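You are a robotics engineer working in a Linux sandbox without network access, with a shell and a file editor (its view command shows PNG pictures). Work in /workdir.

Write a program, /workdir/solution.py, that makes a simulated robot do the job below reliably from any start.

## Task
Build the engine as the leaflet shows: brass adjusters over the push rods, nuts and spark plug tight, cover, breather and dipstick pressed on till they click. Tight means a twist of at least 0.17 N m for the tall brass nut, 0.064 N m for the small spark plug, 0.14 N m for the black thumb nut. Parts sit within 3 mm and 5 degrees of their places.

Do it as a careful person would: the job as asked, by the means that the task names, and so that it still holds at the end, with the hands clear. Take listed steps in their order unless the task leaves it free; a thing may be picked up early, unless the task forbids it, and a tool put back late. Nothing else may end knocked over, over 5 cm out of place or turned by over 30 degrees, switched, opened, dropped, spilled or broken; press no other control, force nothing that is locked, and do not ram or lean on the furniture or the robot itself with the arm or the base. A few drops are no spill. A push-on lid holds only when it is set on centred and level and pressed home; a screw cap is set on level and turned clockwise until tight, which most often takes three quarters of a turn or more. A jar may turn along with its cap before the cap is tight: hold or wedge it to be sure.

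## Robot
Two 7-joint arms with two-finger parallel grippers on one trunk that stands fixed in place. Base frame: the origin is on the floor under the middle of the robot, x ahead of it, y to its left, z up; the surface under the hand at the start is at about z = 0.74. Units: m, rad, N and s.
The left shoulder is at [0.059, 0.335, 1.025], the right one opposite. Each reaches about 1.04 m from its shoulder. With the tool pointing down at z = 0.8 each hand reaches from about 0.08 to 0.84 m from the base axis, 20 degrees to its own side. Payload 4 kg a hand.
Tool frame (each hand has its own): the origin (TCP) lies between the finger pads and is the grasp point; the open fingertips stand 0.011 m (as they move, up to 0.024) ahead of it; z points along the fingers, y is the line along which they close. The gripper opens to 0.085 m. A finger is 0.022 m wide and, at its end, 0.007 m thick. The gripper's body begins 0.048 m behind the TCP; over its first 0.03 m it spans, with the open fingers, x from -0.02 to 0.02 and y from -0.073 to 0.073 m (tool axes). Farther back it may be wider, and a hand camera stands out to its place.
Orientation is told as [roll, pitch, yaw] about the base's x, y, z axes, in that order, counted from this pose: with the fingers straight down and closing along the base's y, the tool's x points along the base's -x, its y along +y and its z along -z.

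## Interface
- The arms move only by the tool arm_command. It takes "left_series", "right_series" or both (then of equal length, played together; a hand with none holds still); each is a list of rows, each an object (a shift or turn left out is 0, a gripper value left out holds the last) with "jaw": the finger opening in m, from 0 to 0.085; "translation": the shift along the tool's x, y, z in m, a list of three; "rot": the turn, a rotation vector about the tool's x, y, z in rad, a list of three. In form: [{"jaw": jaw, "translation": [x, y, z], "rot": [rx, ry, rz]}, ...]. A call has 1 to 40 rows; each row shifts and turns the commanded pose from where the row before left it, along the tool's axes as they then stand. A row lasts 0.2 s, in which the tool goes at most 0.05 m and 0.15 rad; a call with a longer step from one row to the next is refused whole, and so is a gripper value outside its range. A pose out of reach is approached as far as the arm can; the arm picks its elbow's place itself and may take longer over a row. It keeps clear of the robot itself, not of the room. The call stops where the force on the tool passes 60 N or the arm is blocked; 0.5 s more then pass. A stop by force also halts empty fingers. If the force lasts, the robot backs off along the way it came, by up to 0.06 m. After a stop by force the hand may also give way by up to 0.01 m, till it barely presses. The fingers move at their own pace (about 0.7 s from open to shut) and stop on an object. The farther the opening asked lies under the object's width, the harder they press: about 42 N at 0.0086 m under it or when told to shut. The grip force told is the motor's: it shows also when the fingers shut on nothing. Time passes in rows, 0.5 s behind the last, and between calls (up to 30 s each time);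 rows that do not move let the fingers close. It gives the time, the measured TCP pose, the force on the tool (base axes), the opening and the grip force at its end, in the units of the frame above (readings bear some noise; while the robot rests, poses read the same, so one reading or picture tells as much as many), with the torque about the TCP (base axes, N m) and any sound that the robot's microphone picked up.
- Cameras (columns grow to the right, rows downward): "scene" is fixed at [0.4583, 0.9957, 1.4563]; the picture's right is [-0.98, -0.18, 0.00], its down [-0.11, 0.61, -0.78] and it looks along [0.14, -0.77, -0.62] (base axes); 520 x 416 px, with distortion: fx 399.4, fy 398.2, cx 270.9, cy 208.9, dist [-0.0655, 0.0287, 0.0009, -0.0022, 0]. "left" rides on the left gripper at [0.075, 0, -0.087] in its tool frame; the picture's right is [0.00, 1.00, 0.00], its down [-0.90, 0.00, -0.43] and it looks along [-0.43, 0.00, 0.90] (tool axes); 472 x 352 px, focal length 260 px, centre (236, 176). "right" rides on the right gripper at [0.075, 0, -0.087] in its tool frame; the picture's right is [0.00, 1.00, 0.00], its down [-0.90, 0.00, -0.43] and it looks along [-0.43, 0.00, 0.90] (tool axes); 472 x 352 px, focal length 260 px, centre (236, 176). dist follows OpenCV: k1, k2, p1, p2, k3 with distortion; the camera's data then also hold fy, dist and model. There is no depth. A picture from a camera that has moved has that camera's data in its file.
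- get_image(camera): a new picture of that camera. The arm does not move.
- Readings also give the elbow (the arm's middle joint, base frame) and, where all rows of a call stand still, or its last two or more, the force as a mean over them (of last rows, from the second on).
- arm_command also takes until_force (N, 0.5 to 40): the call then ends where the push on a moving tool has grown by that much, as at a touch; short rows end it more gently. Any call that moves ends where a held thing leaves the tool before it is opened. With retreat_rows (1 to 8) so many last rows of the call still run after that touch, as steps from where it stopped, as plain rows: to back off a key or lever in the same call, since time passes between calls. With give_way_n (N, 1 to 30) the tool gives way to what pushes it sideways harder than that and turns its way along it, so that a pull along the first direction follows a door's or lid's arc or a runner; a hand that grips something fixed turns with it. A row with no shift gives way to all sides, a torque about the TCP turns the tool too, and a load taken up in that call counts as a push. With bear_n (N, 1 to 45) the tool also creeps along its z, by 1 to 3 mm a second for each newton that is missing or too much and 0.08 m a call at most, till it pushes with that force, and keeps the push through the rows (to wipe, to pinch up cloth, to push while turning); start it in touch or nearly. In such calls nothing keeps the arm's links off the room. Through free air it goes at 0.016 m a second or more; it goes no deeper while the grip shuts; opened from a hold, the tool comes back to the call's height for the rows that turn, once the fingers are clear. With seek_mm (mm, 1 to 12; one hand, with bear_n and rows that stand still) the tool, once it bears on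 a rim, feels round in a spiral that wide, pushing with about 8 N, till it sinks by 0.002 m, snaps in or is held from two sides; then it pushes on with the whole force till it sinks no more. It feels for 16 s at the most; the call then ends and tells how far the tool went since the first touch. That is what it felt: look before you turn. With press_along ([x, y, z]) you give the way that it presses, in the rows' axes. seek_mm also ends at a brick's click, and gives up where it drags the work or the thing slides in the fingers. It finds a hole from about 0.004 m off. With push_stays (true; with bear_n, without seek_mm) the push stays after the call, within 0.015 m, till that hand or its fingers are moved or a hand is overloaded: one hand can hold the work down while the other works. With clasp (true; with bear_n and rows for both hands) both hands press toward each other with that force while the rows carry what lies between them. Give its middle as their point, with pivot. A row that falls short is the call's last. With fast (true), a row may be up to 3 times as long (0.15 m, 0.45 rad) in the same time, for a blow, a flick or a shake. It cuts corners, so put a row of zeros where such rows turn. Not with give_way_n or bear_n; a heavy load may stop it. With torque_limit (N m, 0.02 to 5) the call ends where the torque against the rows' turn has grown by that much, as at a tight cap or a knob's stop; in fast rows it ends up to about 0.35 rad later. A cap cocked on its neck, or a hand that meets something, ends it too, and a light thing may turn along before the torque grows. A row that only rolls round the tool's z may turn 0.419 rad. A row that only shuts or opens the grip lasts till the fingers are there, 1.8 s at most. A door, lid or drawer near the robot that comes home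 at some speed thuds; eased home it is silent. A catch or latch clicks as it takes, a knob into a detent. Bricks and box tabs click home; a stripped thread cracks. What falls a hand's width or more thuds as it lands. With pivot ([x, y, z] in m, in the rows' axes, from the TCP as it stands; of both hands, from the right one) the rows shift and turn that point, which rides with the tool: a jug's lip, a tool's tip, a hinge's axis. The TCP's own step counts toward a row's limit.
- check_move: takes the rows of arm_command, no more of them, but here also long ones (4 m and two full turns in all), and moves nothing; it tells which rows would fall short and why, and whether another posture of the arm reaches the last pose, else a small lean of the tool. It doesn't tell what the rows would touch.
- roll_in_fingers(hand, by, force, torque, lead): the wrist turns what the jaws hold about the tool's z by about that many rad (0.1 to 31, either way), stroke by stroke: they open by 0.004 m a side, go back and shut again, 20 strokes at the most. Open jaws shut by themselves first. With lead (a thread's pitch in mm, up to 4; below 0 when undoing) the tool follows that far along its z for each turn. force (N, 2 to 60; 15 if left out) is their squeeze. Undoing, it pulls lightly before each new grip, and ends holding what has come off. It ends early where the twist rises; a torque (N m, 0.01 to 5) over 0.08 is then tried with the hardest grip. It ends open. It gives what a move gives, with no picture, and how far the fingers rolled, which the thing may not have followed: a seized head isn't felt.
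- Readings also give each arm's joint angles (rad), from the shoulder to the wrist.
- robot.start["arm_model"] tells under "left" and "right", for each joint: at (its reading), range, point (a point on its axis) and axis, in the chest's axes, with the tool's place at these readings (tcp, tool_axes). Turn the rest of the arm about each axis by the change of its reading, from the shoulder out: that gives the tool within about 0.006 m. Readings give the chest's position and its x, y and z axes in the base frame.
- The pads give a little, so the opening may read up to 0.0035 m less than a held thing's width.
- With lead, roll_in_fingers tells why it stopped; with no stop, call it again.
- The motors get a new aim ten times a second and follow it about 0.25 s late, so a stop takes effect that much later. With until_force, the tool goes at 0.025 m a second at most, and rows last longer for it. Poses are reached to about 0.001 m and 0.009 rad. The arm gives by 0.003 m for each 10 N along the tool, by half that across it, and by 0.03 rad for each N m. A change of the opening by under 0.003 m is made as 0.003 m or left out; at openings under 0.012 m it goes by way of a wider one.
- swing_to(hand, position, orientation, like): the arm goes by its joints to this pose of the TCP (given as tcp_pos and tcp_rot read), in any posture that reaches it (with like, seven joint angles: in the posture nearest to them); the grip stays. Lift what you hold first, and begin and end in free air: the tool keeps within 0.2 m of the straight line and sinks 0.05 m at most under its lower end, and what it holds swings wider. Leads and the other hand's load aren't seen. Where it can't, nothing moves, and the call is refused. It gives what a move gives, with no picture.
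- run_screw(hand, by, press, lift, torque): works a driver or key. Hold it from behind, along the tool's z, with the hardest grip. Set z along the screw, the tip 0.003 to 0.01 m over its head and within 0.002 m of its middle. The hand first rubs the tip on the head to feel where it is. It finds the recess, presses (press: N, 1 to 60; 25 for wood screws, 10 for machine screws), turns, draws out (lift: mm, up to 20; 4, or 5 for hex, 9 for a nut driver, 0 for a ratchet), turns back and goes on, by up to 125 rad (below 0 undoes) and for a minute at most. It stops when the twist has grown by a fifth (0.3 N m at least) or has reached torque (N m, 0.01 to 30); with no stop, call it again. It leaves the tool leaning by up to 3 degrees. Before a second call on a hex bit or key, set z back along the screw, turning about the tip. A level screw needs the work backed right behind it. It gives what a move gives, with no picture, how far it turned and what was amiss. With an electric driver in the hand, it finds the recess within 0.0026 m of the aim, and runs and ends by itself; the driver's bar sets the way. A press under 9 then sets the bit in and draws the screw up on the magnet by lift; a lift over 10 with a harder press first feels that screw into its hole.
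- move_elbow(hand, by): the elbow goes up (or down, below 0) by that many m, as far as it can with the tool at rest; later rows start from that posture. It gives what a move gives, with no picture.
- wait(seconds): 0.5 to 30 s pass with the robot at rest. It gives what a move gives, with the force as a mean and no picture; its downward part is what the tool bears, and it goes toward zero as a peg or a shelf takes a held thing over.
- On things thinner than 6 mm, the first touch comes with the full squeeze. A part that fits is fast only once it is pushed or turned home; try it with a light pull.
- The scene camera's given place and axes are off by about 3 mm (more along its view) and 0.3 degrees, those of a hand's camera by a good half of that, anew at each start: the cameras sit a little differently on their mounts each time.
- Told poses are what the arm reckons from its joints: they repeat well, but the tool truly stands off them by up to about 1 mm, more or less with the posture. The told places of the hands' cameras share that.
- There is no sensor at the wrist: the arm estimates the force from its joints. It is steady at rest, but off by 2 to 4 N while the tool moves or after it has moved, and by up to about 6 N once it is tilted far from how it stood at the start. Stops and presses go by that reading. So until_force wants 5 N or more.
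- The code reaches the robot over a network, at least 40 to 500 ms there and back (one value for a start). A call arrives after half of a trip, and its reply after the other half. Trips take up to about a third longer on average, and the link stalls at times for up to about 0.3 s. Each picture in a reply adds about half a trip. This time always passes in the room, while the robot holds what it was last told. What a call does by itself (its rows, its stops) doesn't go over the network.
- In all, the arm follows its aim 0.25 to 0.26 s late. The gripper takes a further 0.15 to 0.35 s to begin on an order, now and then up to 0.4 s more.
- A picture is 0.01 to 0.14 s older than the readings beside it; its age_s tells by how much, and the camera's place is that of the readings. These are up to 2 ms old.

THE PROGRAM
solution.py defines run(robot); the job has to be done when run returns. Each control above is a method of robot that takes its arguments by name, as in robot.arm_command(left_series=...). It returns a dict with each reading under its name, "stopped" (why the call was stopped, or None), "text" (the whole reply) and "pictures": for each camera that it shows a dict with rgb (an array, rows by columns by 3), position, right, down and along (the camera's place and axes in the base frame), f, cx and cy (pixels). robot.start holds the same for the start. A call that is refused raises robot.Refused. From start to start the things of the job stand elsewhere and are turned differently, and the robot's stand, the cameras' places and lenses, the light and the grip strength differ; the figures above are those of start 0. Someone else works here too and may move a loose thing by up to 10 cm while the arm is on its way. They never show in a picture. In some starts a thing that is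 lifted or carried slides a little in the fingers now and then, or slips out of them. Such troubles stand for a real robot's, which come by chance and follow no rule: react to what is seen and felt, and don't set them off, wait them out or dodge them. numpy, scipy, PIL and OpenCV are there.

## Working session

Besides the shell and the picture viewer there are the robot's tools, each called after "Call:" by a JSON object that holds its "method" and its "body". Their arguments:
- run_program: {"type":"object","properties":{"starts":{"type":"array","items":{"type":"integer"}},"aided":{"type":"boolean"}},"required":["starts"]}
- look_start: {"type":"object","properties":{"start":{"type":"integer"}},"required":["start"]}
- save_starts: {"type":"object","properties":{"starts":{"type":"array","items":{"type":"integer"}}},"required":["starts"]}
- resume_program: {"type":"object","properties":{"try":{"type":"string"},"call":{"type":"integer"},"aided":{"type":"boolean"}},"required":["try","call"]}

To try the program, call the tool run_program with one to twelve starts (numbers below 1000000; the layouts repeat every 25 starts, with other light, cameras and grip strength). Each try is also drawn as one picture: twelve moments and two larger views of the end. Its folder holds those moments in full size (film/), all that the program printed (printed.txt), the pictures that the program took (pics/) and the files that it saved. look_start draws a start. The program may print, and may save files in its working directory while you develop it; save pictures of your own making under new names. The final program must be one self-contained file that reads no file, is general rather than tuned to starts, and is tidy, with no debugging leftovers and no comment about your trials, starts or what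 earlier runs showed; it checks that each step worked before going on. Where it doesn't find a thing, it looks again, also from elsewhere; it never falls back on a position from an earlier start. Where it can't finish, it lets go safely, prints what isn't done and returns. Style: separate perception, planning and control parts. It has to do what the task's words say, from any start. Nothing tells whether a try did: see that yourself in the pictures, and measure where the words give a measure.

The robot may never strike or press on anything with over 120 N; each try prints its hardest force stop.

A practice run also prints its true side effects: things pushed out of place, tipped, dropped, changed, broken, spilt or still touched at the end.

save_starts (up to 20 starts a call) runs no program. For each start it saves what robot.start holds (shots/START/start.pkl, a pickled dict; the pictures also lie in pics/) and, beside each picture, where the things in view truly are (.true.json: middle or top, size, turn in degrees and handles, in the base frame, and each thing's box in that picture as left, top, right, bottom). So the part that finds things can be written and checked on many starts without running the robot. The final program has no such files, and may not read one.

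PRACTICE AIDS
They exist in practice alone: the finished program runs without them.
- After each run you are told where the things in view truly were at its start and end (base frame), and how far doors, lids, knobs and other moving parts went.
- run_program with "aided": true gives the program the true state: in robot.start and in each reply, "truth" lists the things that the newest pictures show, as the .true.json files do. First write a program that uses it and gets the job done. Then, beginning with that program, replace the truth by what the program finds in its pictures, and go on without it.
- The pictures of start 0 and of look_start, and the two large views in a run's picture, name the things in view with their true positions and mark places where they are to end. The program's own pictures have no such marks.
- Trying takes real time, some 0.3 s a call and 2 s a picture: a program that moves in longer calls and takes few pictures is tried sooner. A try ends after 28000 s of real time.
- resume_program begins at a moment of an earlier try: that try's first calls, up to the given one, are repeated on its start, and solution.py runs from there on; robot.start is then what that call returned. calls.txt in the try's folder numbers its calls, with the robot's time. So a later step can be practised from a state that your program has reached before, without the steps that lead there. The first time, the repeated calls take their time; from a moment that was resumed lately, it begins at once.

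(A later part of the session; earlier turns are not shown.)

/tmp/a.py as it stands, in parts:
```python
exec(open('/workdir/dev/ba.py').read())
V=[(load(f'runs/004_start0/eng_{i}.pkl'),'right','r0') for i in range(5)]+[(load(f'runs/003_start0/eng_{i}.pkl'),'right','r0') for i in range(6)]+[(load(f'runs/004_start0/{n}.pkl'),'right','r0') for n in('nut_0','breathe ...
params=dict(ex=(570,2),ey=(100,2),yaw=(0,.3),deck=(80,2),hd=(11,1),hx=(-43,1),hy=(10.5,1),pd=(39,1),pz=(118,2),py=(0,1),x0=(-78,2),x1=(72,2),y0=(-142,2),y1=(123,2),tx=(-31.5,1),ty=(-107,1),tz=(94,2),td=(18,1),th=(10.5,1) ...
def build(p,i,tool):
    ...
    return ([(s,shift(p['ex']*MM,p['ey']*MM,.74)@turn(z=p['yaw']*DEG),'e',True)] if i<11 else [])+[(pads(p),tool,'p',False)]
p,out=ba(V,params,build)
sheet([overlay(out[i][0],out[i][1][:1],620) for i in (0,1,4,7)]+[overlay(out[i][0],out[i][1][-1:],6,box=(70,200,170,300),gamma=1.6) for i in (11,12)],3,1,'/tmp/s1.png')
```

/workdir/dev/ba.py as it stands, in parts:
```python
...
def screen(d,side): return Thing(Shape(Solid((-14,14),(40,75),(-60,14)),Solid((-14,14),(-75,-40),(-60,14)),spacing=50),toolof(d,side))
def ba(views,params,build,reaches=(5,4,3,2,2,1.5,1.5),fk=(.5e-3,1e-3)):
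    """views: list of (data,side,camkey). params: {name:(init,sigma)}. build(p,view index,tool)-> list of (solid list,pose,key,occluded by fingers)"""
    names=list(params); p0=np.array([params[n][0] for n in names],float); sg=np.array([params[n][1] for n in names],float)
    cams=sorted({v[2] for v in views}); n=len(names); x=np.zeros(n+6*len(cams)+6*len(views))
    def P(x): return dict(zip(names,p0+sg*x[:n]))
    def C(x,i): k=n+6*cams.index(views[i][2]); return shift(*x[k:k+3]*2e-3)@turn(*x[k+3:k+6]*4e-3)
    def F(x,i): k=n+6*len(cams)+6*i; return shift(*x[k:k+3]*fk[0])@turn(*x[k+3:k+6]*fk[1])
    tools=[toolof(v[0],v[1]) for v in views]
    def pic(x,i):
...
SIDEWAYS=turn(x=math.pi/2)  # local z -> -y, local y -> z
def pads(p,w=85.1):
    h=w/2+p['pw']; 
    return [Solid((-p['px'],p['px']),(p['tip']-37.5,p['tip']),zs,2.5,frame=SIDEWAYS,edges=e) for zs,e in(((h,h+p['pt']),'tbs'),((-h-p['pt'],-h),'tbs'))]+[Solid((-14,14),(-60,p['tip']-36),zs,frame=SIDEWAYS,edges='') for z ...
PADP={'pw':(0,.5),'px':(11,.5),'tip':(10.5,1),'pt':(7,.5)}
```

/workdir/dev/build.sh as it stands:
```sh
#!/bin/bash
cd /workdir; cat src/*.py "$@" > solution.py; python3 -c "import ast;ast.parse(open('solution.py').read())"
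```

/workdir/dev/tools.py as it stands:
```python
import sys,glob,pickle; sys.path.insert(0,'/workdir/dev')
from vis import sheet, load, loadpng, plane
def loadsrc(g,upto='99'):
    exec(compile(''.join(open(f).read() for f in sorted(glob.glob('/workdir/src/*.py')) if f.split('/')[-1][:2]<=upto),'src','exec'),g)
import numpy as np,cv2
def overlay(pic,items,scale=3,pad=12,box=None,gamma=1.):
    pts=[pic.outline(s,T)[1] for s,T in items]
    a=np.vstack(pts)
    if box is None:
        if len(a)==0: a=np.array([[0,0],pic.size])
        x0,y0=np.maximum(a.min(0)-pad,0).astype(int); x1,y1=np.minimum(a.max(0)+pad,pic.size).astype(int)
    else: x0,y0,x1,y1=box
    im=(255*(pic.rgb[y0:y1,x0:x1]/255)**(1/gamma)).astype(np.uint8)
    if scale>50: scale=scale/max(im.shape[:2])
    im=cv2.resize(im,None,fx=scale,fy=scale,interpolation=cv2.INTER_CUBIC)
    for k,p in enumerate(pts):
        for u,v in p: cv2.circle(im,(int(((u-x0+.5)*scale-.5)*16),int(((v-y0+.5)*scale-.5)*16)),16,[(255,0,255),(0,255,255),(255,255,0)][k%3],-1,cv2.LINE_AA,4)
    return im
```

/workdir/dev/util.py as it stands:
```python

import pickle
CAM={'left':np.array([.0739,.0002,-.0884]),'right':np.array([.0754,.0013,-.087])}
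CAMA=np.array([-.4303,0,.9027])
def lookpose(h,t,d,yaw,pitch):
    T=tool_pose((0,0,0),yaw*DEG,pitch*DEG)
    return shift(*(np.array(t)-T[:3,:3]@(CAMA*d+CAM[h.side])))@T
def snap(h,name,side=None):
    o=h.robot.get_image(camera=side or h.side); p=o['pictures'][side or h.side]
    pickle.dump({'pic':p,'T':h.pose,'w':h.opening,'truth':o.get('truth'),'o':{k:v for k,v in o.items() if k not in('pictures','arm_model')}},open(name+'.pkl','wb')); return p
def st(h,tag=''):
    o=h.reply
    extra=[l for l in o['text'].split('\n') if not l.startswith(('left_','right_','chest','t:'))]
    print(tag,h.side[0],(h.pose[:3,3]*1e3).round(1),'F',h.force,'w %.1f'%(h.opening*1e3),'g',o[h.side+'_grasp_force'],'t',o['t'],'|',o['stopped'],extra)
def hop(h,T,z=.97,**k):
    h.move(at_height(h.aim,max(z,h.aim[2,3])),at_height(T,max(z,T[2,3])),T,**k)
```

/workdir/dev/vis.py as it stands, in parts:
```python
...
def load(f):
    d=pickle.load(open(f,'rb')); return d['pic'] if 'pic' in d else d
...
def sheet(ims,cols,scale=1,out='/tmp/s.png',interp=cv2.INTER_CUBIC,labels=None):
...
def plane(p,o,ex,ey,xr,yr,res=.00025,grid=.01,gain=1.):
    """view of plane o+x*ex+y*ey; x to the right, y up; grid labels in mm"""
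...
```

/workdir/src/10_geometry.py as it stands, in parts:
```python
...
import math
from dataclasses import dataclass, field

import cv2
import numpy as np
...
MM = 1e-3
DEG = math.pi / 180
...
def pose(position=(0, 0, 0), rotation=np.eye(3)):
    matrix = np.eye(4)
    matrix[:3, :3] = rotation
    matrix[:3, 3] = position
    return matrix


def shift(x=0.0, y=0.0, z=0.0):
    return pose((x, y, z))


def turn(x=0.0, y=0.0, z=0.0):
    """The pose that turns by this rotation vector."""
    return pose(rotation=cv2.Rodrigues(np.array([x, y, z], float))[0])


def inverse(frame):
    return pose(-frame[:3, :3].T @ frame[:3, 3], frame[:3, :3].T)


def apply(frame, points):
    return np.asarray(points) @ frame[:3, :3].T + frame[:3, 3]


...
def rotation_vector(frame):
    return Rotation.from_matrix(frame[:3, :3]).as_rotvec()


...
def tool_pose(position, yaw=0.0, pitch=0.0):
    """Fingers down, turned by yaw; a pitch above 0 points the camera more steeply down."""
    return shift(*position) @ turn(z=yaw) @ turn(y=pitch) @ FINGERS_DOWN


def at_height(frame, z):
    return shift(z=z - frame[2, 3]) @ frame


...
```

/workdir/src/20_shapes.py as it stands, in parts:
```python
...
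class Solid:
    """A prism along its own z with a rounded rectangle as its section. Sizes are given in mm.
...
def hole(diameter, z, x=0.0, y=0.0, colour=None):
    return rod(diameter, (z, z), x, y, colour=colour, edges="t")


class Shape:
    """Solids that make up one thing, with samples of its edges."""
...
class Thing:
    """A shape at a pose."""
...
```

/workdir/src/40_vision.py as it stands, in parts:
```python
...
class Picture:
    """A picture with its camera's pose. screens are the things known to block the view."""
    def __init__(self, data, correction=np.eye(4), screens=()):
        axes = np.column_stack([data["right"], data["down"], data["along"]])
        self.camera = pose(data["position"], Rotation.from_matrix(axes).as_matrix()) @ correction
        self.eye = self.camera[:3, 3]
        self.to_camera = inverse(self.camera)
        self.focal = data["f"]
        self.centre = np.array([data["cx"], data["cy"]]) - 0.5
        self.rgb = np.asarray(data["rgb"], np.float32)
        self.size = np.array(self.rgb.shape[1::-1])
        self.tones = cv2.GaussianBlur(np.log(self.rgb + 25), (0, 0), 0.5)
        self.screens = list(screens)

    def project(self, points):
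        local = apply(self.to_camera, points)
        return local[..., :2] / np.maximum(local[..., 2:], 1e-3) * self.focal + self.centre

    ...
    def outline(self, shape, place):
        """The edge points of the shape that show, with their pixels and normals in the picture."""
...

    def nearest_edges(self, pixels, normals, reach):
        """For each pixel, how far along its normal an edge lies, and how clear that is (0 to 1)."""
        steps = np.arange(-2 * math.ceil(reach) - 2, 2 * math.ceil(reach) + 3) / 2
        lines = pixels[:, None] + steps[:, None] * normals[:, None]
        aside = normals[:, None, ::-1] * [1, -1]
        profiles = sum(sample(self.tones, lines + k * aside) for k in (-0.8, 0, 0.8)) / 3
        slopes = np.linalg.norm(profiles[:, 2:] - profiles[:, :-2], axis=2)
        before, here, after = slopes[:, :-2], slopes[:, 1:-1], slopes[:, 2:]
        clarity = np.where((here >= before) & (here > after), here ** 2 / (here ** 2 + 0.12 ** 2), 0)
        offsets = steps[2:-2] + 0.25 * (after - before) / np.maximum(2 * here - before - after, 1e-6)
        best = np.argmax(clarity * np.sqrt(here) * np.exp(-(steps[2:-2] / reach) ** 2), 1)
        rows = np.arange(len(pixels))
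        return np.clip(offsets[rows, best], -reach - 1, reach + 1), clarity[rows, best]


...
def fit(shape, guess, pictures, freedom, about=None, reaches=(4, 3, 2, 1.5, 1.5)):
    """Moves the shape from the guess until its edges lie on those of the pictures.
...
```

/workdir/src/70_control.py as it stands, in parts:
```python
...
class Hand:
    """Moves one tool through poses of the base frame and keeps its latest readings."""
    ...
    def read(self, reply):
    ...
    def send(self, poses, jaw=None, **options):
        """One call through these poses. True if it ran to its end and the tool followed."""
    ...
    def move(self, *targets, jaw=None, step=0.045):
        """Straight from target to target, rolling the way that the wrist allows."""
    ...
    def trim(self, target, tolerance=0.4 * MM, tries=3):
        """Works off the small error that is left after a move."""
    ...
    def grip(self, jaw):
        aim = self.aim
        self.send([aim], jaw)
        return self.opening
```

View /tmp/s1.png

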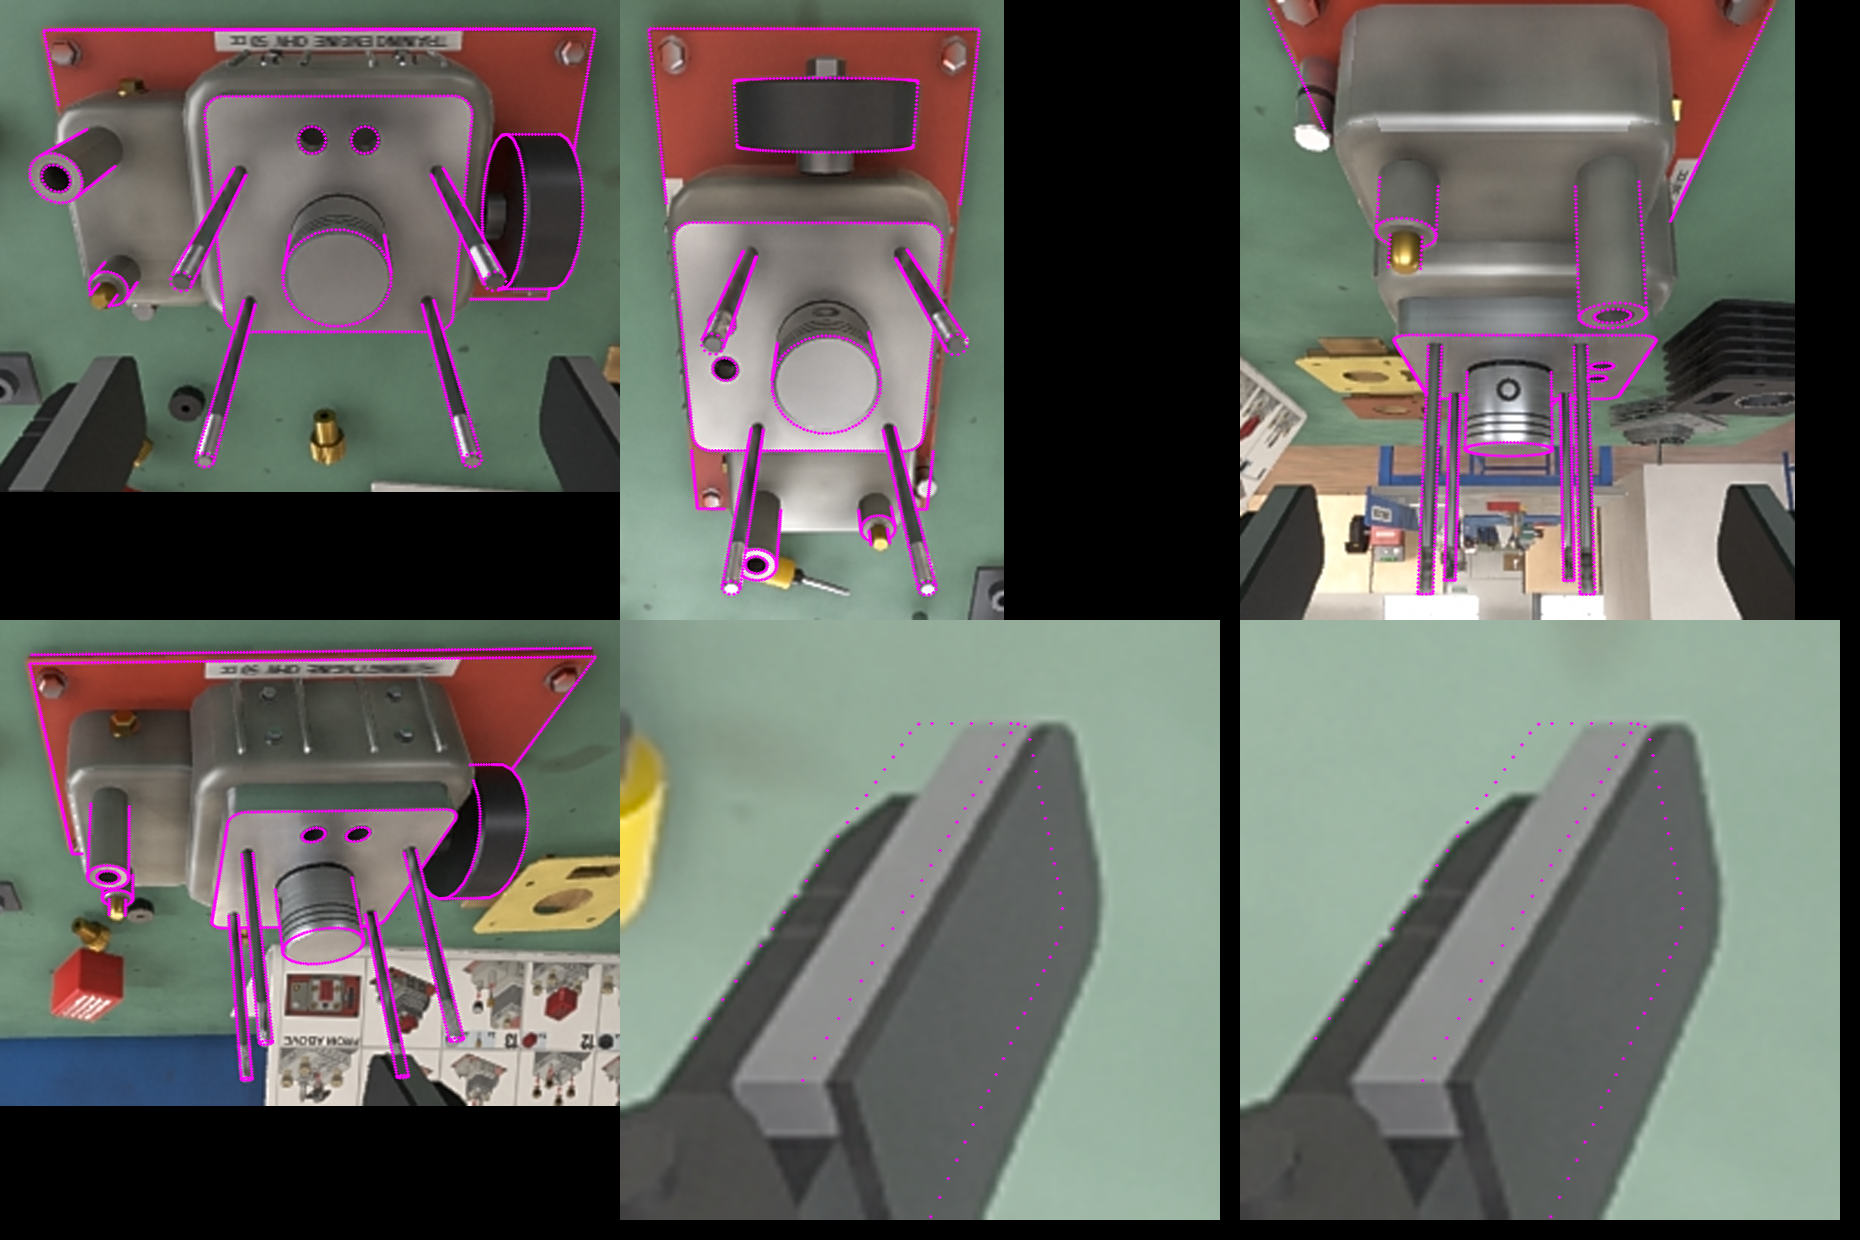

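```bash
cd /workdir && python3 - <<'E'
s=open('dev/ba.py').read()
s=s.replace("def ba(views,params,build,","def ba(views,params,build,init={},")
s=s.replace("    def P(x): return","    for c,v in init.items():\n        k=n+6*cams.index(c); x[k:k+6]=np.array(v)/[2,2,2,4,4,4]\n    def P(x): return")
s=s[:s.index("def pads(p")]+'''def pads(p,w=85.1):
    h=w/2+p['pw']; out=[]
    for fr in (SIDEWAYS,turn(z=math.pi)@SIDEWAYS):
        out+=[Solid((-p['px'],p['px']),(p['tip']-45,p['tip']),(h,h+p['pb']),2.5,frame=fr,edges='tbs'),Solid((-p['px'],p['px']),(p['tip']-45,p['tip']),(h+p['pb'],h+p['pt']),2.5,frame=fr,edges='ts'),Solid((-14,14),(-60,p['tip']-35),(h-.5,h+30),frame=fr,edges='')]
    return out
PADP={'pw':(0,.5),'px':(11,.5),'tip':(10.5,1),'pt':(7.3,.5),'pb':(1.3,.3)}
'''
open('dev/ba.py','w').write(s)
s=open('/tmp/a.py').read()
s=s.replace("ba(V,params,build)","ba(V,params,build,{'r0':[-2.4,-3.1,-.5,-7,1,3]},reaches=(3,3,2,2,1.5,1.5,1.5))").replace("ty=(-107,1)","ty=(-108,1)").replace("by=(-107,1)","by=(-108,1)").replace("td=(18,1)","td=(19,1)").replace("pd=(39,1)","pd=(40,1)").replace("x1=(72,2)","x1=(70,2)")
s=s.replace("for i in (0,1,4,7)","for i in (0,)")
open('/tmp/a.py','w').write(s)
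E
time python3 /tmp/a.py
```

```text
ex=570.13(0.17) ey=99.95(0.17) yaw=-0.00(0.05) deck=79.98(0.13) hd=10.74(0.14) hx=-42.96(0.10) hy=10.43(0.10) pd=40.57(0.10) pz=116.84(0.19) py=0.10(0.09) x0=-79.01(0.06) x1=69.80(0.10) y0=-142.78(0.10) y1=124.10(0.13) tx=-31.90(0.07) ty=-107.82(0.08) tz=94.73(0.16) td=19.76(0.10) th=10.73(0.16) bx=29.84(0.09) by=-107.77(0.10) bz=67.93(0.21) sd=5.54(0.03) sz=177.07(0.19) nz=80.00(2.00) nd=9.59(0.19) fy0=77.74(0.09) fy1=101.68(0.10) fd=73.47(0.17) fx=-0.12(0.08) fz=46.66(0.18) pw=0.18(0.10) px=10.90(0.04) tip=10.51(0.34) pt=6.76(0.04) pb=1.48(0.03)
median |res| 0.224
r0 [-2.56 -1.47 -1.82] [-1.83  1.8   0.7 ]
fk rms mm [0.16 0.05 0.14 0.36 0.62 0.38]
real	0m13.250s
user	0m25.552s
sys	0m0.188s
```

View /tmp/s1.png

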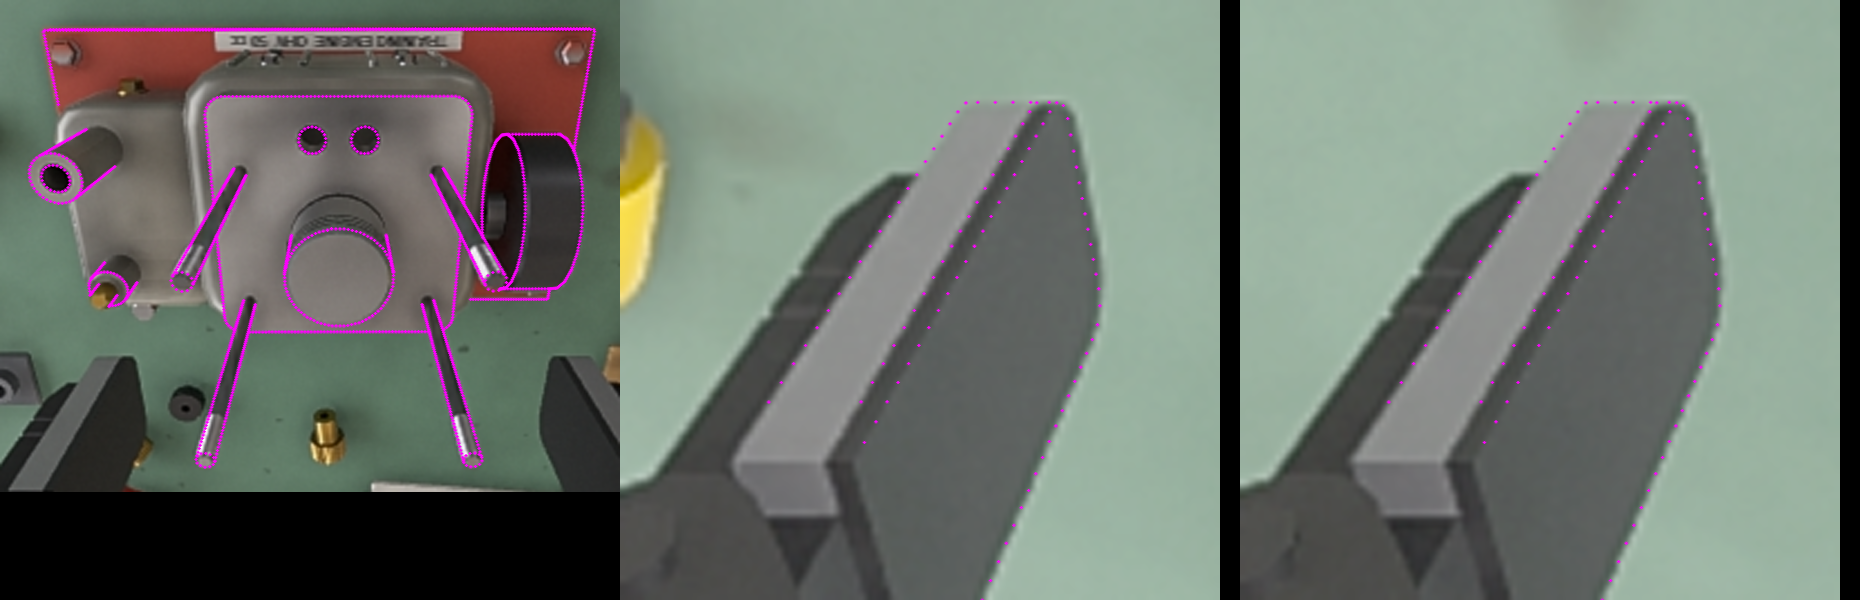

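```bash
cd /workdir
python3 - <<'E'
s=open('src/40_vision.py').read()
s=s.replace('''    def nearest_edges(self''','''    @cached_property
    def edge_maps(self):
        """For each of twelve normals, how clearly an edge runs across it at each pixel."""
        across, down = (cv2.Scharr(self.tones, cv2.CV_32F, *d) / 32 for d in ((1, 0), (0, 1)))
        xx, xy, yy = ((a * b).sum(2) for a, b in ((across, across), (across, down), (down, down)))
        angles = np.arange(12) * math.pi / 6
        maps = [((xx - yy) * math.cos(a) + 2 * xy * math.sin(a)) / (xx + yy + 0.06 ** 2) for a in angles]
        return np.array([cv2.GaussianBlur(m, (0, 0), 0.8) for m in maps])

    def look_up(self, maps, layers, points):
        """The maps' values, each point in its own layer, where the points fall."""
        pixels = np.clip(np.rint(self.project(points)), 0, self.size - 1).astype(int)
        return maps[layers, pixels[..., 1], pixels[..., 0]]

    def edge_scores(self, shape, place, shifts):
        """How well the shape's edges lie on the picture's after each of the shifts."""
        points, _, normals = self.outline(shape, place)
        if len(points) < 8:
            return np.zeros(len(shifts))
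        some = slice(None, None, math.ceil(len(points) / 160))
        layers = np.rint(np.arctan2(normals[some, 1], normals[some, 0]) * 12 / math.pi).astype(int) % 12
        return self.look_up(self.edge_maps, layers, apply(place, points[some]) + shifts[:, None]).mean(1)

    def nearest_edges(self''')
s+='''

def grid(spans, step, axes=np.eye(3)):
    """Shifts on a grid that reaches this far to both sides along each of the axes."""
    lines = [np.arange(-round(span / step), round(span / step) + 1) * step for span in spans]
    return np.array(list(itertools.product(*lines))) @ axes[:, :len(spans)].T


def calibrate(side, shots):
    """How a hand's camera truly sits on its mount, from where the open fingers show in it."""
    pictures = []
    for shot in shots:
        picture = Picture(shot)
        picture.stand_at(CAMERA_MOUNT[side])
        pictures.append(picture)
    shifts = grid([7 * MM] * 3, 0.7 * MM)
    scores = sum(picture.edge_scores(OPEN_PADS, np.eye(4), shifts) for picture in pictures)
    found = fit(OPEN_PADS, shift(*shifts[np.argmax(scores)]), pictures, [20 * MM] * 3 + [0.003] * 3,
                reaches=(2, 1.5, 1.5, 1.5))
    return inverse(CAMERA_MOUNT[side]) @ inverse(found.pose) @ CAMERA_MOUNT[side], found.support
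'''
s=s.replace('''        self.camera = pose(data["position"], Rotation.from_matrix(axes).as_matrix()) @ correction
        self.eye = self.camera[:3, 3]
        self.to_camera = inverse(self.camera)
''','''        self.stand_at(pose(data["position"], Rotation.from_matrix(axes).as_matrix()) @ correction)
''').replace('''    def project(self''','''    def stand_at(self, camera):
        self.camera, self.eye, self.to_camera = camera, camera[:3, 3], inverse(camera)

    def project(self''')
open('src/40_vision.py','w').write(s)
s=open('src/10_geometry.py').read()
s=s.replace("from dataclasses import dataclass, field\n","from dataclasses import dataclass, field\nfrom functools import cached_property, lru_cache\n")
open('src/10_geometry.py','w').write(s)
E
cat > src/25_gripper.py <<'E'


# --- The gripper, in the tool's frame ---

ALONG_Y = turn(x=math.pi / 2)  # for solids that lie on their side: their z runs along -y
BOTH_FINGERS = (ALONG_Y, turn(z=math.pi) @ ALONG_Y)
FULLY_OPEN = 0.085
CAMERA_AXES = (turn(y=-25.49 * DEG) @ turn(z=math.pi / 2))[:3, :3]
CAMERA_MOUNT = {"left": pose((0.0739, 0.0002, -0.0884), CAMERA_AXES),
                "right": pose((0.0754, 0.0013, -0.0870), CAMERA_AXES)}
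OPEN_PADS = Shape(*[solid for frame in BOTH_FINGERS for solid in (
    Solid((-10.9, 10.9), (-35, 10.5), (42.7, 44.2), 2.5, frame=frame),
    Solid((-10.9, 10.9), (-35, 10.5), (44.2, 49.5), 2.5, frame=frame, edges="ts"),
    Solid((-14, 14), (-60, -24.5), (42, 72), frame=frame, edges=""))], spacing=1.0)


def fingertip(opening):
    """How far the fingertips stand ahead of the TCP; they advance on an arc as they close."""
    return math.sqrt(0.0575 ** 2 - (opening / 2 - 0.0056) ** 2) - 0.0335
E
cat > /tmp/a.py <<'E'
import sys; sys.path.insert(0,'/workdir/dev')
from tools import *
loadsrc(globals(),'40')
np.set_printoptions(suppress=True,linewidth=200)
def pr(tag,C,s): print(tag,(C[:3,3]*1e3).round(2),(rotation_vector(C)*1e3).round(1),round(s,2))
for n in ['nut_0','rocker_0','eng_0','eng_4','rack_0']: pr(n,*calibrate('right',[load(f'runs/004_start0/{n}.pkl')]))
for n in ['head_0','barrel_0','gask_0','head_2']: pr(n,*calibrate('left',[load(f'runs/008_start0/{n}.pkl')]))
for s in range(1,12):
    st=pickle.load(open(f'shots/{s}/start.pkl','rb'))
    a=calibrate('left',[st['pictures']['left']]); b=calibrate('right',[st['pictures']['right']])
    print(s,(a[0][:3,3]*1e3).round(1),round(a[1],2),(b[0][:3,3]*1e3).round(1),round(b[1],2))
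C=shift(-2.56e-3,-1.47e-3,-1.82e-3)@turn(-1.83e-3,1.8e-3,.7e-3)
def L(n):
    d=dict(load(f'runs/004_start0/{n}.pkl')); p=Picture(d,C); d.update(position=p.eye,right=p.camera[:3,0],down=p.camera[:3,1],along=p.camera[:3,2],cx=235.5,cy=175.5); return d
def ax(a): a*=DEG; return np.array([np.cos(a),np.sin(a),0]),np.array([-np.sin(a),np.cos(a),0])
Z=[0,0,1]; r=.00015; h=(-.03,.03); v=(-.012,.048)
ims=[plane(L('nut_0'),[.588,-.218,.751],*ax(94),h,h,r,.005),plane(L('rocker_0'),[.574,-.331,.768],*ax(36),h,h,r,.005),plane(L('rocker_1'),[.574,-.331,.74],[1,0,0],Z,h,v,r,.005),plane(L('breather_1'),[.414,-.179,.74],[1,0,0],Z,h,v,r,.005),
plane(L('dip_0'),[.565,-.095,.75],*ax(-20),(-.035,.035),(-.025,.025),.000175,.005),plane(L('rack_0'),[.645,-.145,.74],[0,1,0],Z,h,v,r,.005),plane(L('rack_0'),[.7,-.199,.74],[0,1,0],Z,(-.04,.04),(-.005,.075),.0002,.005),plane(L('rack_1'),[.7,-.283,.74],[0,1,0],Z,(-.065,.055),(-.015,.105),.0003,.01)]
sheet(ims,4,1,'/tmp/s1.png')
E
time python3 /tmp/a.py
```

```text
nut_0 [-2.36 -0.71 -3.03] [0.1 0.2 1.1] 0.73
rocker_0 [-2.39 -1.23 -1.91] [0.5 0.3 0.7] 0.75
eng_0 [-2.49 -1.11 -2.14] [ 0.7  0.3 -0.7] 0.72
eng_4 [-2.35 -1.31 -1.66] [0.2 0.2 1. ] 0.82
rack_0 [-2.5  -1.05 -2.18] [ 0.7  0.6 -0.7] 0.77
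head_0 [ 0.66 -3.27  0.34] [ 0.3 -1.5 -1. ] 0.72
barrel_0 [ 0.66 -3.28  0.38] [ 0.3 -1.5 -1. ] 0.73
gask_0 [ 0.68 -3.22  0.3 ] [ 0.9 -1.6 -0.9] 0.81
head_2 [ 0.65 -3.24  0.41] [ 0.6 -1.3 -1.1] 0.77
1 [-2.5 -0.7 -0.2] 0.76 [-1.9 -1.5  1.2] 0.65
2 [ 0.1 -3.6  1.1] 0.75 [-2.3  0.5  0.1] 0.62
3 [-0.1 -2.9  0.3] 0.77 [-3.2  0.4 -2.4] 0.75
4 [-0.5 -1.2 -0.5] 0.78 [-1.2  1.6 -0.4] 0.77
5 [ 1.2 -0.1 -3.9] 0.73 [-2.8 -1.7 -4.3] 0.72
6 [-0.6 -3.2  0.9] 0.78 [-1.5  0.7 -1.2] 0.75
7 [-0.2 -1.1  2.7] 0.75 [-1.8  1.2  1. ] 0.67
8 [ 0.1 -2.1  1.9] 0.76 [-1.5  2.   4.1] 0.72
9 [ 2.1 -3.6  1.5] 0.74 [-1.7  0.3 -3.1] 0.75
10 [-1.2 -2.1 -0. ] 0.79 [-2.4 -0.7 -3.4] 0.66
11 [ 0.4 -2.5  1.7] 0.65 [-1.6 -0.9  3.1] 0.72
real	0m3.789s
user	0m3.632s
sys	0m0.348s
```

View /tmp/s1.png

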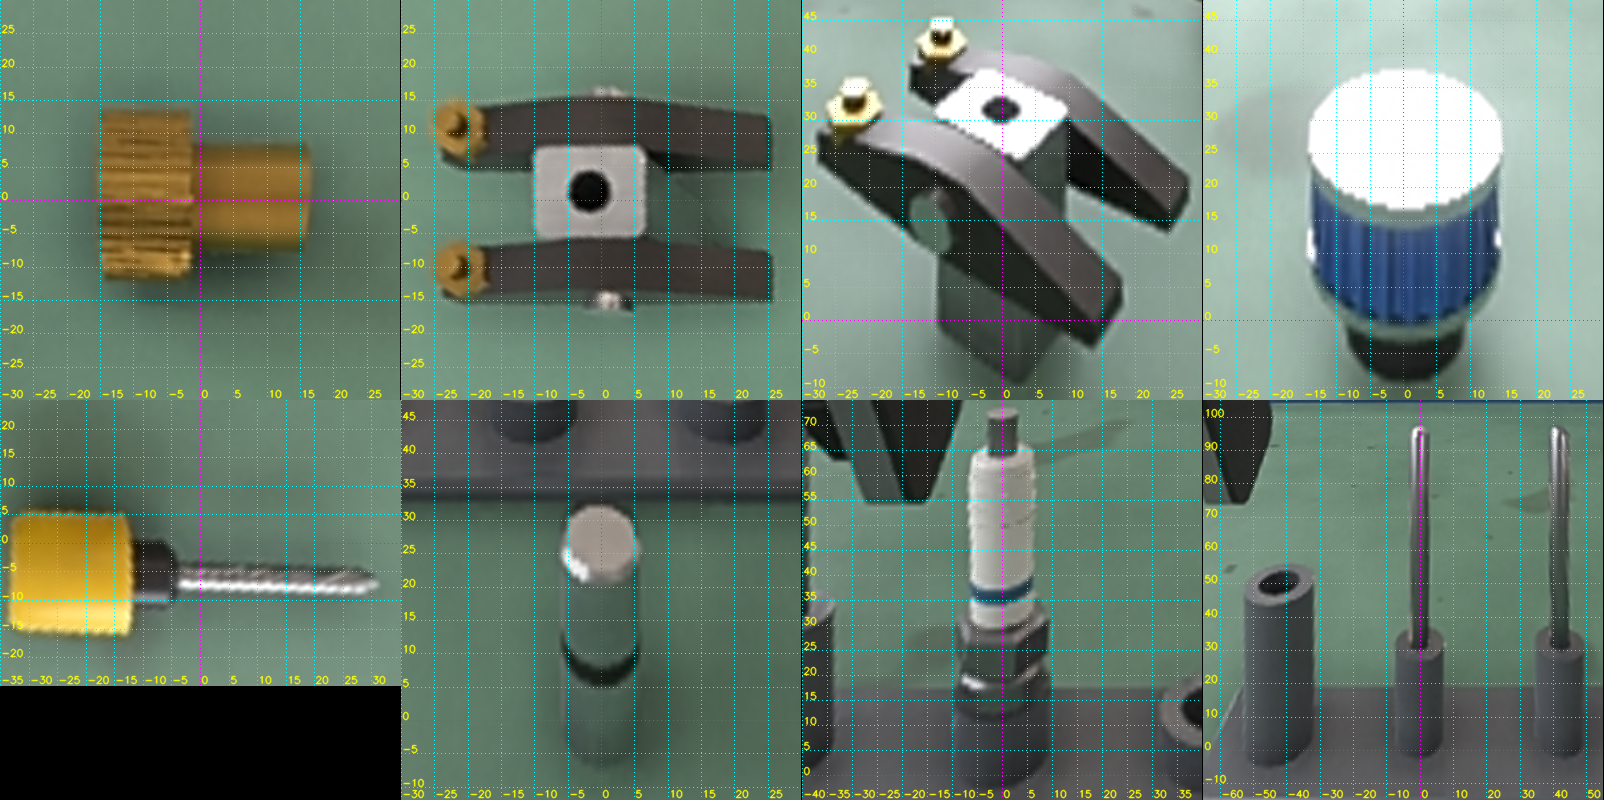

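```bash
cd /workdir && cat > src/30_parts.py <<'E'


# --- The kit. A part's frame has its origin under the middle of its bore or axis, and lies
# --- parallel to the engine's once the part is fitted: z up, the push rods toward -x.

TABLE = 0.74
STUDS = [(x, y) for x in (30, -30) for y in (40, -40)]
VALVE_LINES = (10.5, -10.5)


def flange(zs, **looks):
    return Solid((-60, 46), (-52, 52), zs, 8, **looks)


def flange_holes(z, colour=None):
    return [hole(6.5, z, x, y, colour) for x, y in STUDS]


def window(z, colour=None):
    return Solid((-51.3, -34.7), (-18.2, 18.2), (z, z), 3, colour, "t")


def gasket(colour):
    return Shape(flange((0, 1.5), colour=colour, edges="t"), hole(41.3, 1.5), window(1.5),
                 *flange_holes(1.5), spacing=2.5)


CRANKCASE = Shape(
    Solid((-79, 70), (-143, 124), (0, 6), colour="red", edges="tb"),
    Solid((-68, 58), (-62, 62), (6, 70), 14, "metal", ""),
    Solid((-54, 54), (-128, -50), (6, 46), 12, "metal", ""),
    flange((70, 80), colour="metal", edges="t"),
    rod(40.5, (80, 117), colour="metal", edges="ts"),
    rod(73.5, (-101.7, -77.7), 0, 46.7, colour="black", frame=ALONG_Y),
    rod(20, (-110, -62), 0, 46.7, edges="", frame=ALONG_Y),
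    rod(19.8, (46, 94.7), -32, -108, edges="ts"), hole(10.7, 94.7, -32, -108),
    rod(18, (46, 68), 30, -108, edges="ts"), rod(9.6, (68, 80), 30, -108, edges=""),
    *[hole(10.7, 80, -43, y) for y in VALVE_LINES],
    *[rod(5.5, (80, 177), x, y, edges="ts") for x, y in STUDS], spacing=3)
FOLLOWER = Shape(rod(10.8, (0, 28), colour="metal"), rod(11.6, (10.5, 13), colour="black", edges="tb"), spacing=1)
BASE_GASKET = gasket("yellow")
HEAD_GASKET = gasket("copper")
BARREL = Shape(flange((0, 56), colour="black", edges="t"), hole(41.3, 56), hole(44.5, 56), window(56),
               *flange_holes(56), spacing=2.5)
HEAD = Shape(flange((0, 26), colour="metal", edges="t"), *flange_holes(26, "black"), hole(10, 26, 30, 0, "black"),
             Solid((-58, 14), (-24, 24), (26, 34), 4, "metal", ""),
             Solid((-55, 11), (-21, 21), (34, 42), 3, "metal", "t"),
             Solid((-52.5, 8.5), (-18.5, 18.5), (42, 42), edges="t"),
             rod(5.5, (42, 69), -22, 0, edges="ts"), spacing=2.5)
NUT = Shape(rod(14, (0, 17), colour="yellow"), rod(22, (17, 30), colour="yellow"), spacing=1.2)
SPARK_PLUG = Shape(rod(10, (0, 10), edges="bs"), rod(17, (10, 21), colour="metal", edges="s"),
                   rod(13, (21, 57), colour="white", edges="ts"), rod(6, (57, 66), edges="ts"))
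PUSH_ROD = Shape(rod(5.5, (0, 92), colour="metal"))
ROCKER = Shape(Solid((-8, 8), (-6.5, 6.5), (0, 30), 1.5, "metal", "ts"), hole(6, 30),
               *[Solid((-22, 26.5), (y - 4, y + 4), (20, 27), colour="black", edges="t") for y in VALVE_LINES],
               *[rod(7.5, (27, 30), -20, y, colour="yellow", edges="t") for y in VALVE_LINES], spacing=1.2)
THUMB_NUT = Shape(rod(21, (0, 14), colour="black"), spacing=1.2)
COVER = Shape(Solid((-36, 36), (-24, 24), (0, 44), 4, "red"), spacing=2)
DIPSTICK = Shape(rod(5, (0, 35), colour="metal", edges="s"), rod(11, (35, 43), colour="black", edges="bs"),
                 rod(20, (43, 64), colour="yellow"), spacing=1.2)
BREATHER = Shape(rod(18, (0, 8), colour="black", edges="bs"), rod(28, (8, 26), colour="blue", edges="bs"),
                 rod(29, (26, 29), colour="metal", edges="t"), spacing=1.2)
E
cat >> dev/util.py <<'E'

CORR={'left':shift(.66e-3,-3.25e-3,.35e-3)@turn(.5e-3,-1.5e-3,-1e-3),'right':shift(-2.56e-3,-1.47e-3,-1.82e-3)@turn(-1.83e-3,1.8e-3,.7e-3)}
E0=shift(.57,.1,.74)
def fingers_screen(h):
    w=h.opening*500; t=fingertip(h.opening)*1e3
    return Thing(Shape(*[s for fr in BOTH_FINGERS for s in (Solid((-11.5,11.5),(t-38,t+.5),(w-.3,w+7.5),frame=fr),Solid((-8,8),(t-40,t-6),(w+6,w+14),frame=fr),Solid((-19,19),(-80,t-37),(w,w+30),frame=fr))],spacing=50),h.pose)
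def pic(h,name):
    d=snap(h,name); return Picture(d,CORR[h.side],[fingers_screen(h)])
def ps(T): return '%s rot %s'%((T[:3,3]*1e3).round(1),(rotation_vector(T)/DEG).round(1))
def locate(h,shape,T,name,yaw,pitch=10,d=.19,free=(3e-3,3e-3,0,0,0,.05),z=.97):
    hop(h,lookpose(h,apply(T,shape.middle),d,yaw,pitch),z=z,jaw=.085); p=pic(h,name)
    sh=grid([.004,.004],.0007); T=shift(*sh[np.argmax(p.edge_scores(shape,T,sh))])@T
    f=fit(shape,T,[p],free,reaches=(3,2,1.5,1.5)); print(name,ps(f.pose),round(f.support,2)); return f.pose
def inhand(h,shape,G,name):
    p=pic(h,name); T=h.pose@inverse(G)
    f=fit(shape,T,[p],(2e-3,.5e-3,2e-3,.02,.03,.01),about=h.pose@shift(z=.015),reaches=(3,2,1.5,1.5)); print(name,'moved in hand',ps(inverse(h.pose)@f.pose@G),round(f.support,2),f.points); return inverse(f.pose)@h.pose
def touch(h,depth,force=6,step=.001,**k):
    n=int(min(40,math.ceil(depth/step))); a=h.aim
    return h.send([shift(z=-depth*(i+1)/n)@a for i in range(n)],until_force=force,**k)
def grasp(x,y,tipz,yaw,w,pitch=0):
    """tool pose in the part frame: fingertips at tipz (mm) when closed on width w"""
    return tool_pose((x*MM,y*MM,tipz*MM),yaw*DEG,pitch*DEG)@shift(z=-fingertip(w*MM))
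def pick(h,T,w,pre=14,squeeze=10,z=.97):
    hop(h,shift(z=.035)@T,z=z,jaw=(w+pre)*MM); h.move(T,step=.015); h.trim(T); st(h,'at'); h.grip(max(0,w-squeeze)*MM); st(h,'grip')
    got=h.pose.copy(); h.move(shift(z=.03)@T,step=.01); st(h,'lift'); return got
def truth(h,name):
    for c in (h.side,'scene'):
        o=h.robot.get_image(camera=c)
        t=[(t['centre'],t['yaw'],t['tilt']) for t in o.get('truth',[]) if name in t['name']]
        if t: print('TRUTH',name,t); return
E
cat > dev/ex4.py <<'E'
def run(robot):
    L=Hand(robot,'left'); R=Hand(robot,'right')
    L.move(tool_pose([.35,.45,1.05],90*DEG))
    for k,(F,gy) in enumerate([(shift(.645,-.145,.74),-90),(shift(.632,-.007,.746),-180)]):
        F=locate(R,FOLLOWER,F,f'fol{k}',gy,0,.17 if k==0 else .2,free=(3e-3,3e-3,0,0,0,0))
        G=grasp(0,0,18,gy,11)
        if k: G=shift(x=.003)@G
        got=pick(R,F@G,11,pre=10); G=inverse(F)@got
        R.move(at_height(R.aim,.9))
        G=inhand(R,FOLLOWER,G,f'folh{k}')
        G=turn(z=(-90-gy)*DEG)@G
        seat=E0@shift(-.043,.0105*(1,-1)[k],.080)
        T=shift(z=.003)@seat@G
        hop(R,shift(z=.02)@T); R.move(T,step=.01); R.trim(T); st(R,'over'); pic(R,f'folo{k}')
        touch(R,.024); st(R,'touch'); print('foot z',(R.pose@inverse(G))[2,3]-.74)
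        R.grip(.018); st(R,'open'); R.move(at_height(R.aim,.97)); pic(R,f'fold{k}'); truth(R,'follower')
    R.move(tool_pose([.4,-.35,1.05],-90*DEG))
    P=locate(L,BASE_GASKET,shift(.703,.338,.752)@turn(z=3*DEG),'g0',90)
    # one finger in the window, one at the near edge
    G=grasp(-55.6,0,-3,90,9)
    got=pick(L,P@G,9,pre=8,squeeze=3); G=inverse(P)@got
    L.move(at_height(L.aim,.9)); st(L); inhand(L,BASE_GASKET,G,'gh'); truth(L,'yellow')
E
dev/build.sh dev/util.py dev/ex4.py
```

```text
(no output)
```

Call:
{"method": "run_program", "body": {"starts": [0], "aided": true}}

```text
start 0: the program crashed; ended at 55 s after 35 calls; force stops 0; side effects: none; picture: runs/009_start0/film.png
truly, at the start (base frame, m): cam follower middle [0.645, -0.145, 0.754], turned 8.0 degrees; push rod middle [0.7, -0.241, 0.791], turned -90.0 degrees; push rod middle [0.7, -0.283, 0.791], turned -90.0 degrees; yellow base gasket middle [0.696, 0.338, 0.753], turned -87.0 degrees; cylinder barrel middle [0.387, 0.252, 0.768], turned 81.0 degrees; copper head gasket middle [0.702, 0.474, 0.753], turned -94.0 degrees; finned cylinder head middle [0.385, 0.512, 0.774], turned 133.0 degrees; rocker assembly middle [0.574, -0.331, 0.756], turned -54.0 degrees; tall brass nut middle [0.588, -0.218, 0.751], turned 94.0 degrees; tall brass nut middle [0.744, -0.042, 0.751], turned -145.0 degrees; tall brass nut middle [0.636, -0.405, 0.751], turned -138.0 degrees; tall brass nut middle [0.738, 0.092, 0.751], turned -175.0 degrees; small spark plug middle [0.7, -0.199, 0.78], turned -90.0 degrees; black thumb nut middle [0.715, 0.002, 0.747], turned -7.0 degrees; red rocker cover middle [0.836, -0.054, 0.762], turned 60.0 degrees; blue breather middle [0.414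, -0.179, 0.754], turned -19.0 degrees
truly, at the end (base frame, m): cam follower middle [0.527, 0.11, 0.817], turned 7.0 degrees; push rod middle [0.7, -0.241, 0.791], turned -90.0 degrees; cam follower middle [0.663, 0.063, 0.746], turned -24.0 degrees; push rod middle [0.7, -0.283, 0.791], turned -90.0 degrees; yellow base gasket middle [0.696, 0.338, 0.753], turned -87.0 degrees; cylinder barrel middle [0.387, 0.252, 0.768], turned 81.0 degrees; copper head gasket middle [0.702, 0.474, 0.753], turned -94.0 degrees; finned cylinder head middle [0.385, 0.512, 0.774], turned 133.0 degrees; rocker assembly middle [0.574, -0.331, 0.756], turned -54.0 degrees; tall brass nut middle [0.588, -0.218, 0.751], turned 94.0 degrees; tall brass nut middle [0.744, -0.042, 0.751], turned -145.0 degrees; tall brass nut middle [0.636, -0.405, 0.751], turned -138.0 degrees; tall brass nut middle [0.738, 0.092, 0.751], turned -175.0 degrees; small spark plug middle [0.7, -0.199, 0.78], turned -90.0 degrees; black thumb nut middle [0.715, 0.002, 0.747], turned -7.0 degrees; red rocker cover middle [0.836, -0.054, 0.762], turned 60.0 degrees
 | None ["right joints allow a turn about the tool's z of: [4.887, -2.269]"]
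folh0 moved in hand [-0.4  0.4  0. ] rot [ 0.6  0.1 -0. ] 0.62 139
over r [526.5 109.7 864.7] F [0.1 0.7 0.4] w 11.8 g 42.3 t 27.5 | None ["right joints allow a turn about the tool's z of: [4.189, -2.618]"]
touch r [526.6 110.6 845.6] F [-0.2  1.2  0.9] w 11.8 g 41.7 t 33.6 | stopped in row 24 (right hand): the force on the tool changed by as much as was asked; the commanded pose now lies on the row's line, as far along as the tool got ["right joints allow a turn about the tool's z of: [4.189, -2.618]", "stopped in row 24 (right hand): the force on the tool changed by as much as was asked; the commanded pose now lies on the row's line, as far along as the tool got"]
foot z 0.06289410949504848
open r [526.7 110.6 845.6] F [0.5 0.8 0.1] w 17.8 g 0.1 t 34.9 | None ["right joints allow a turn about the tool's z of: [4.189, -2.618]"]
TRUTH follower [([0.527, 0.11, 0.817], 7.0, 1), ([0.632, -0.007, 0.76], -44.0, 0)]
fol1 [632.4  -6.9 746. ] rot [0. 0. 0.] 0.57
at r [635.8  -6.7 788. ] F [0.2 1.1 0.7] w 21.1 g 0.0 t 49.6 | None ["right joints allow a turn about the tool's z of: [2.967, -4.014]"]
grip r [636.   -6.6 788.3] F [0.3 1.1 0.8] w 11.8 g 41.5 t 50.9 | None ["right joints allow a turn about the tool's z of: [2.967, -4.014]"]
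lift r [636.   -6.5 817.8] F [0.8 0.2 0.4] w 11.8 g 42.0 t 52.5 | None ["right joints allow a turn about the tool's z of: [2.793, -3.84]"]
folh1 moved in hand [ 0.  -0.9  0.1] rot [-1.2  0.5  0. ] 0.6 139
Traceback (most recent call last):
  File "solution.py", line 724, in run
    hop(R,shift(z=.02)@T); R.move(T,step=.01); R.trim(T); st(R,'over'); pic(R,f'folo{k}')
    ~~~^^^^^^^^^^^^^^^^^^
  File "solution.py", line 680, in hop
    h.move(at_height(h.aim,max(z,h.aim[2,3])),at_height(T,max(z,T[2,3])),T,**k)
    ~~~~~~^^^^^^^^^^^^^^^^^^^^^^^^^^^^^^^^^^^^^^^^^^^^^^^^^^^^^^^^^^^^^^^^^^^^^
  File "solution.py", line 648, in move
    self.follow(poses, jaw)
    ~~~~~~~~~~~^^^^^^^^^^^^
  File "solution.py", line 636, in follow
    raise Trouble(f"the {self.side} arm fell short: {self.reply['stopped']}")
<run_path>.Trouble: the right arm fell short: stopped in row 4 (right hand): the held thing left the tool; the commanded pose is now the measured one
```

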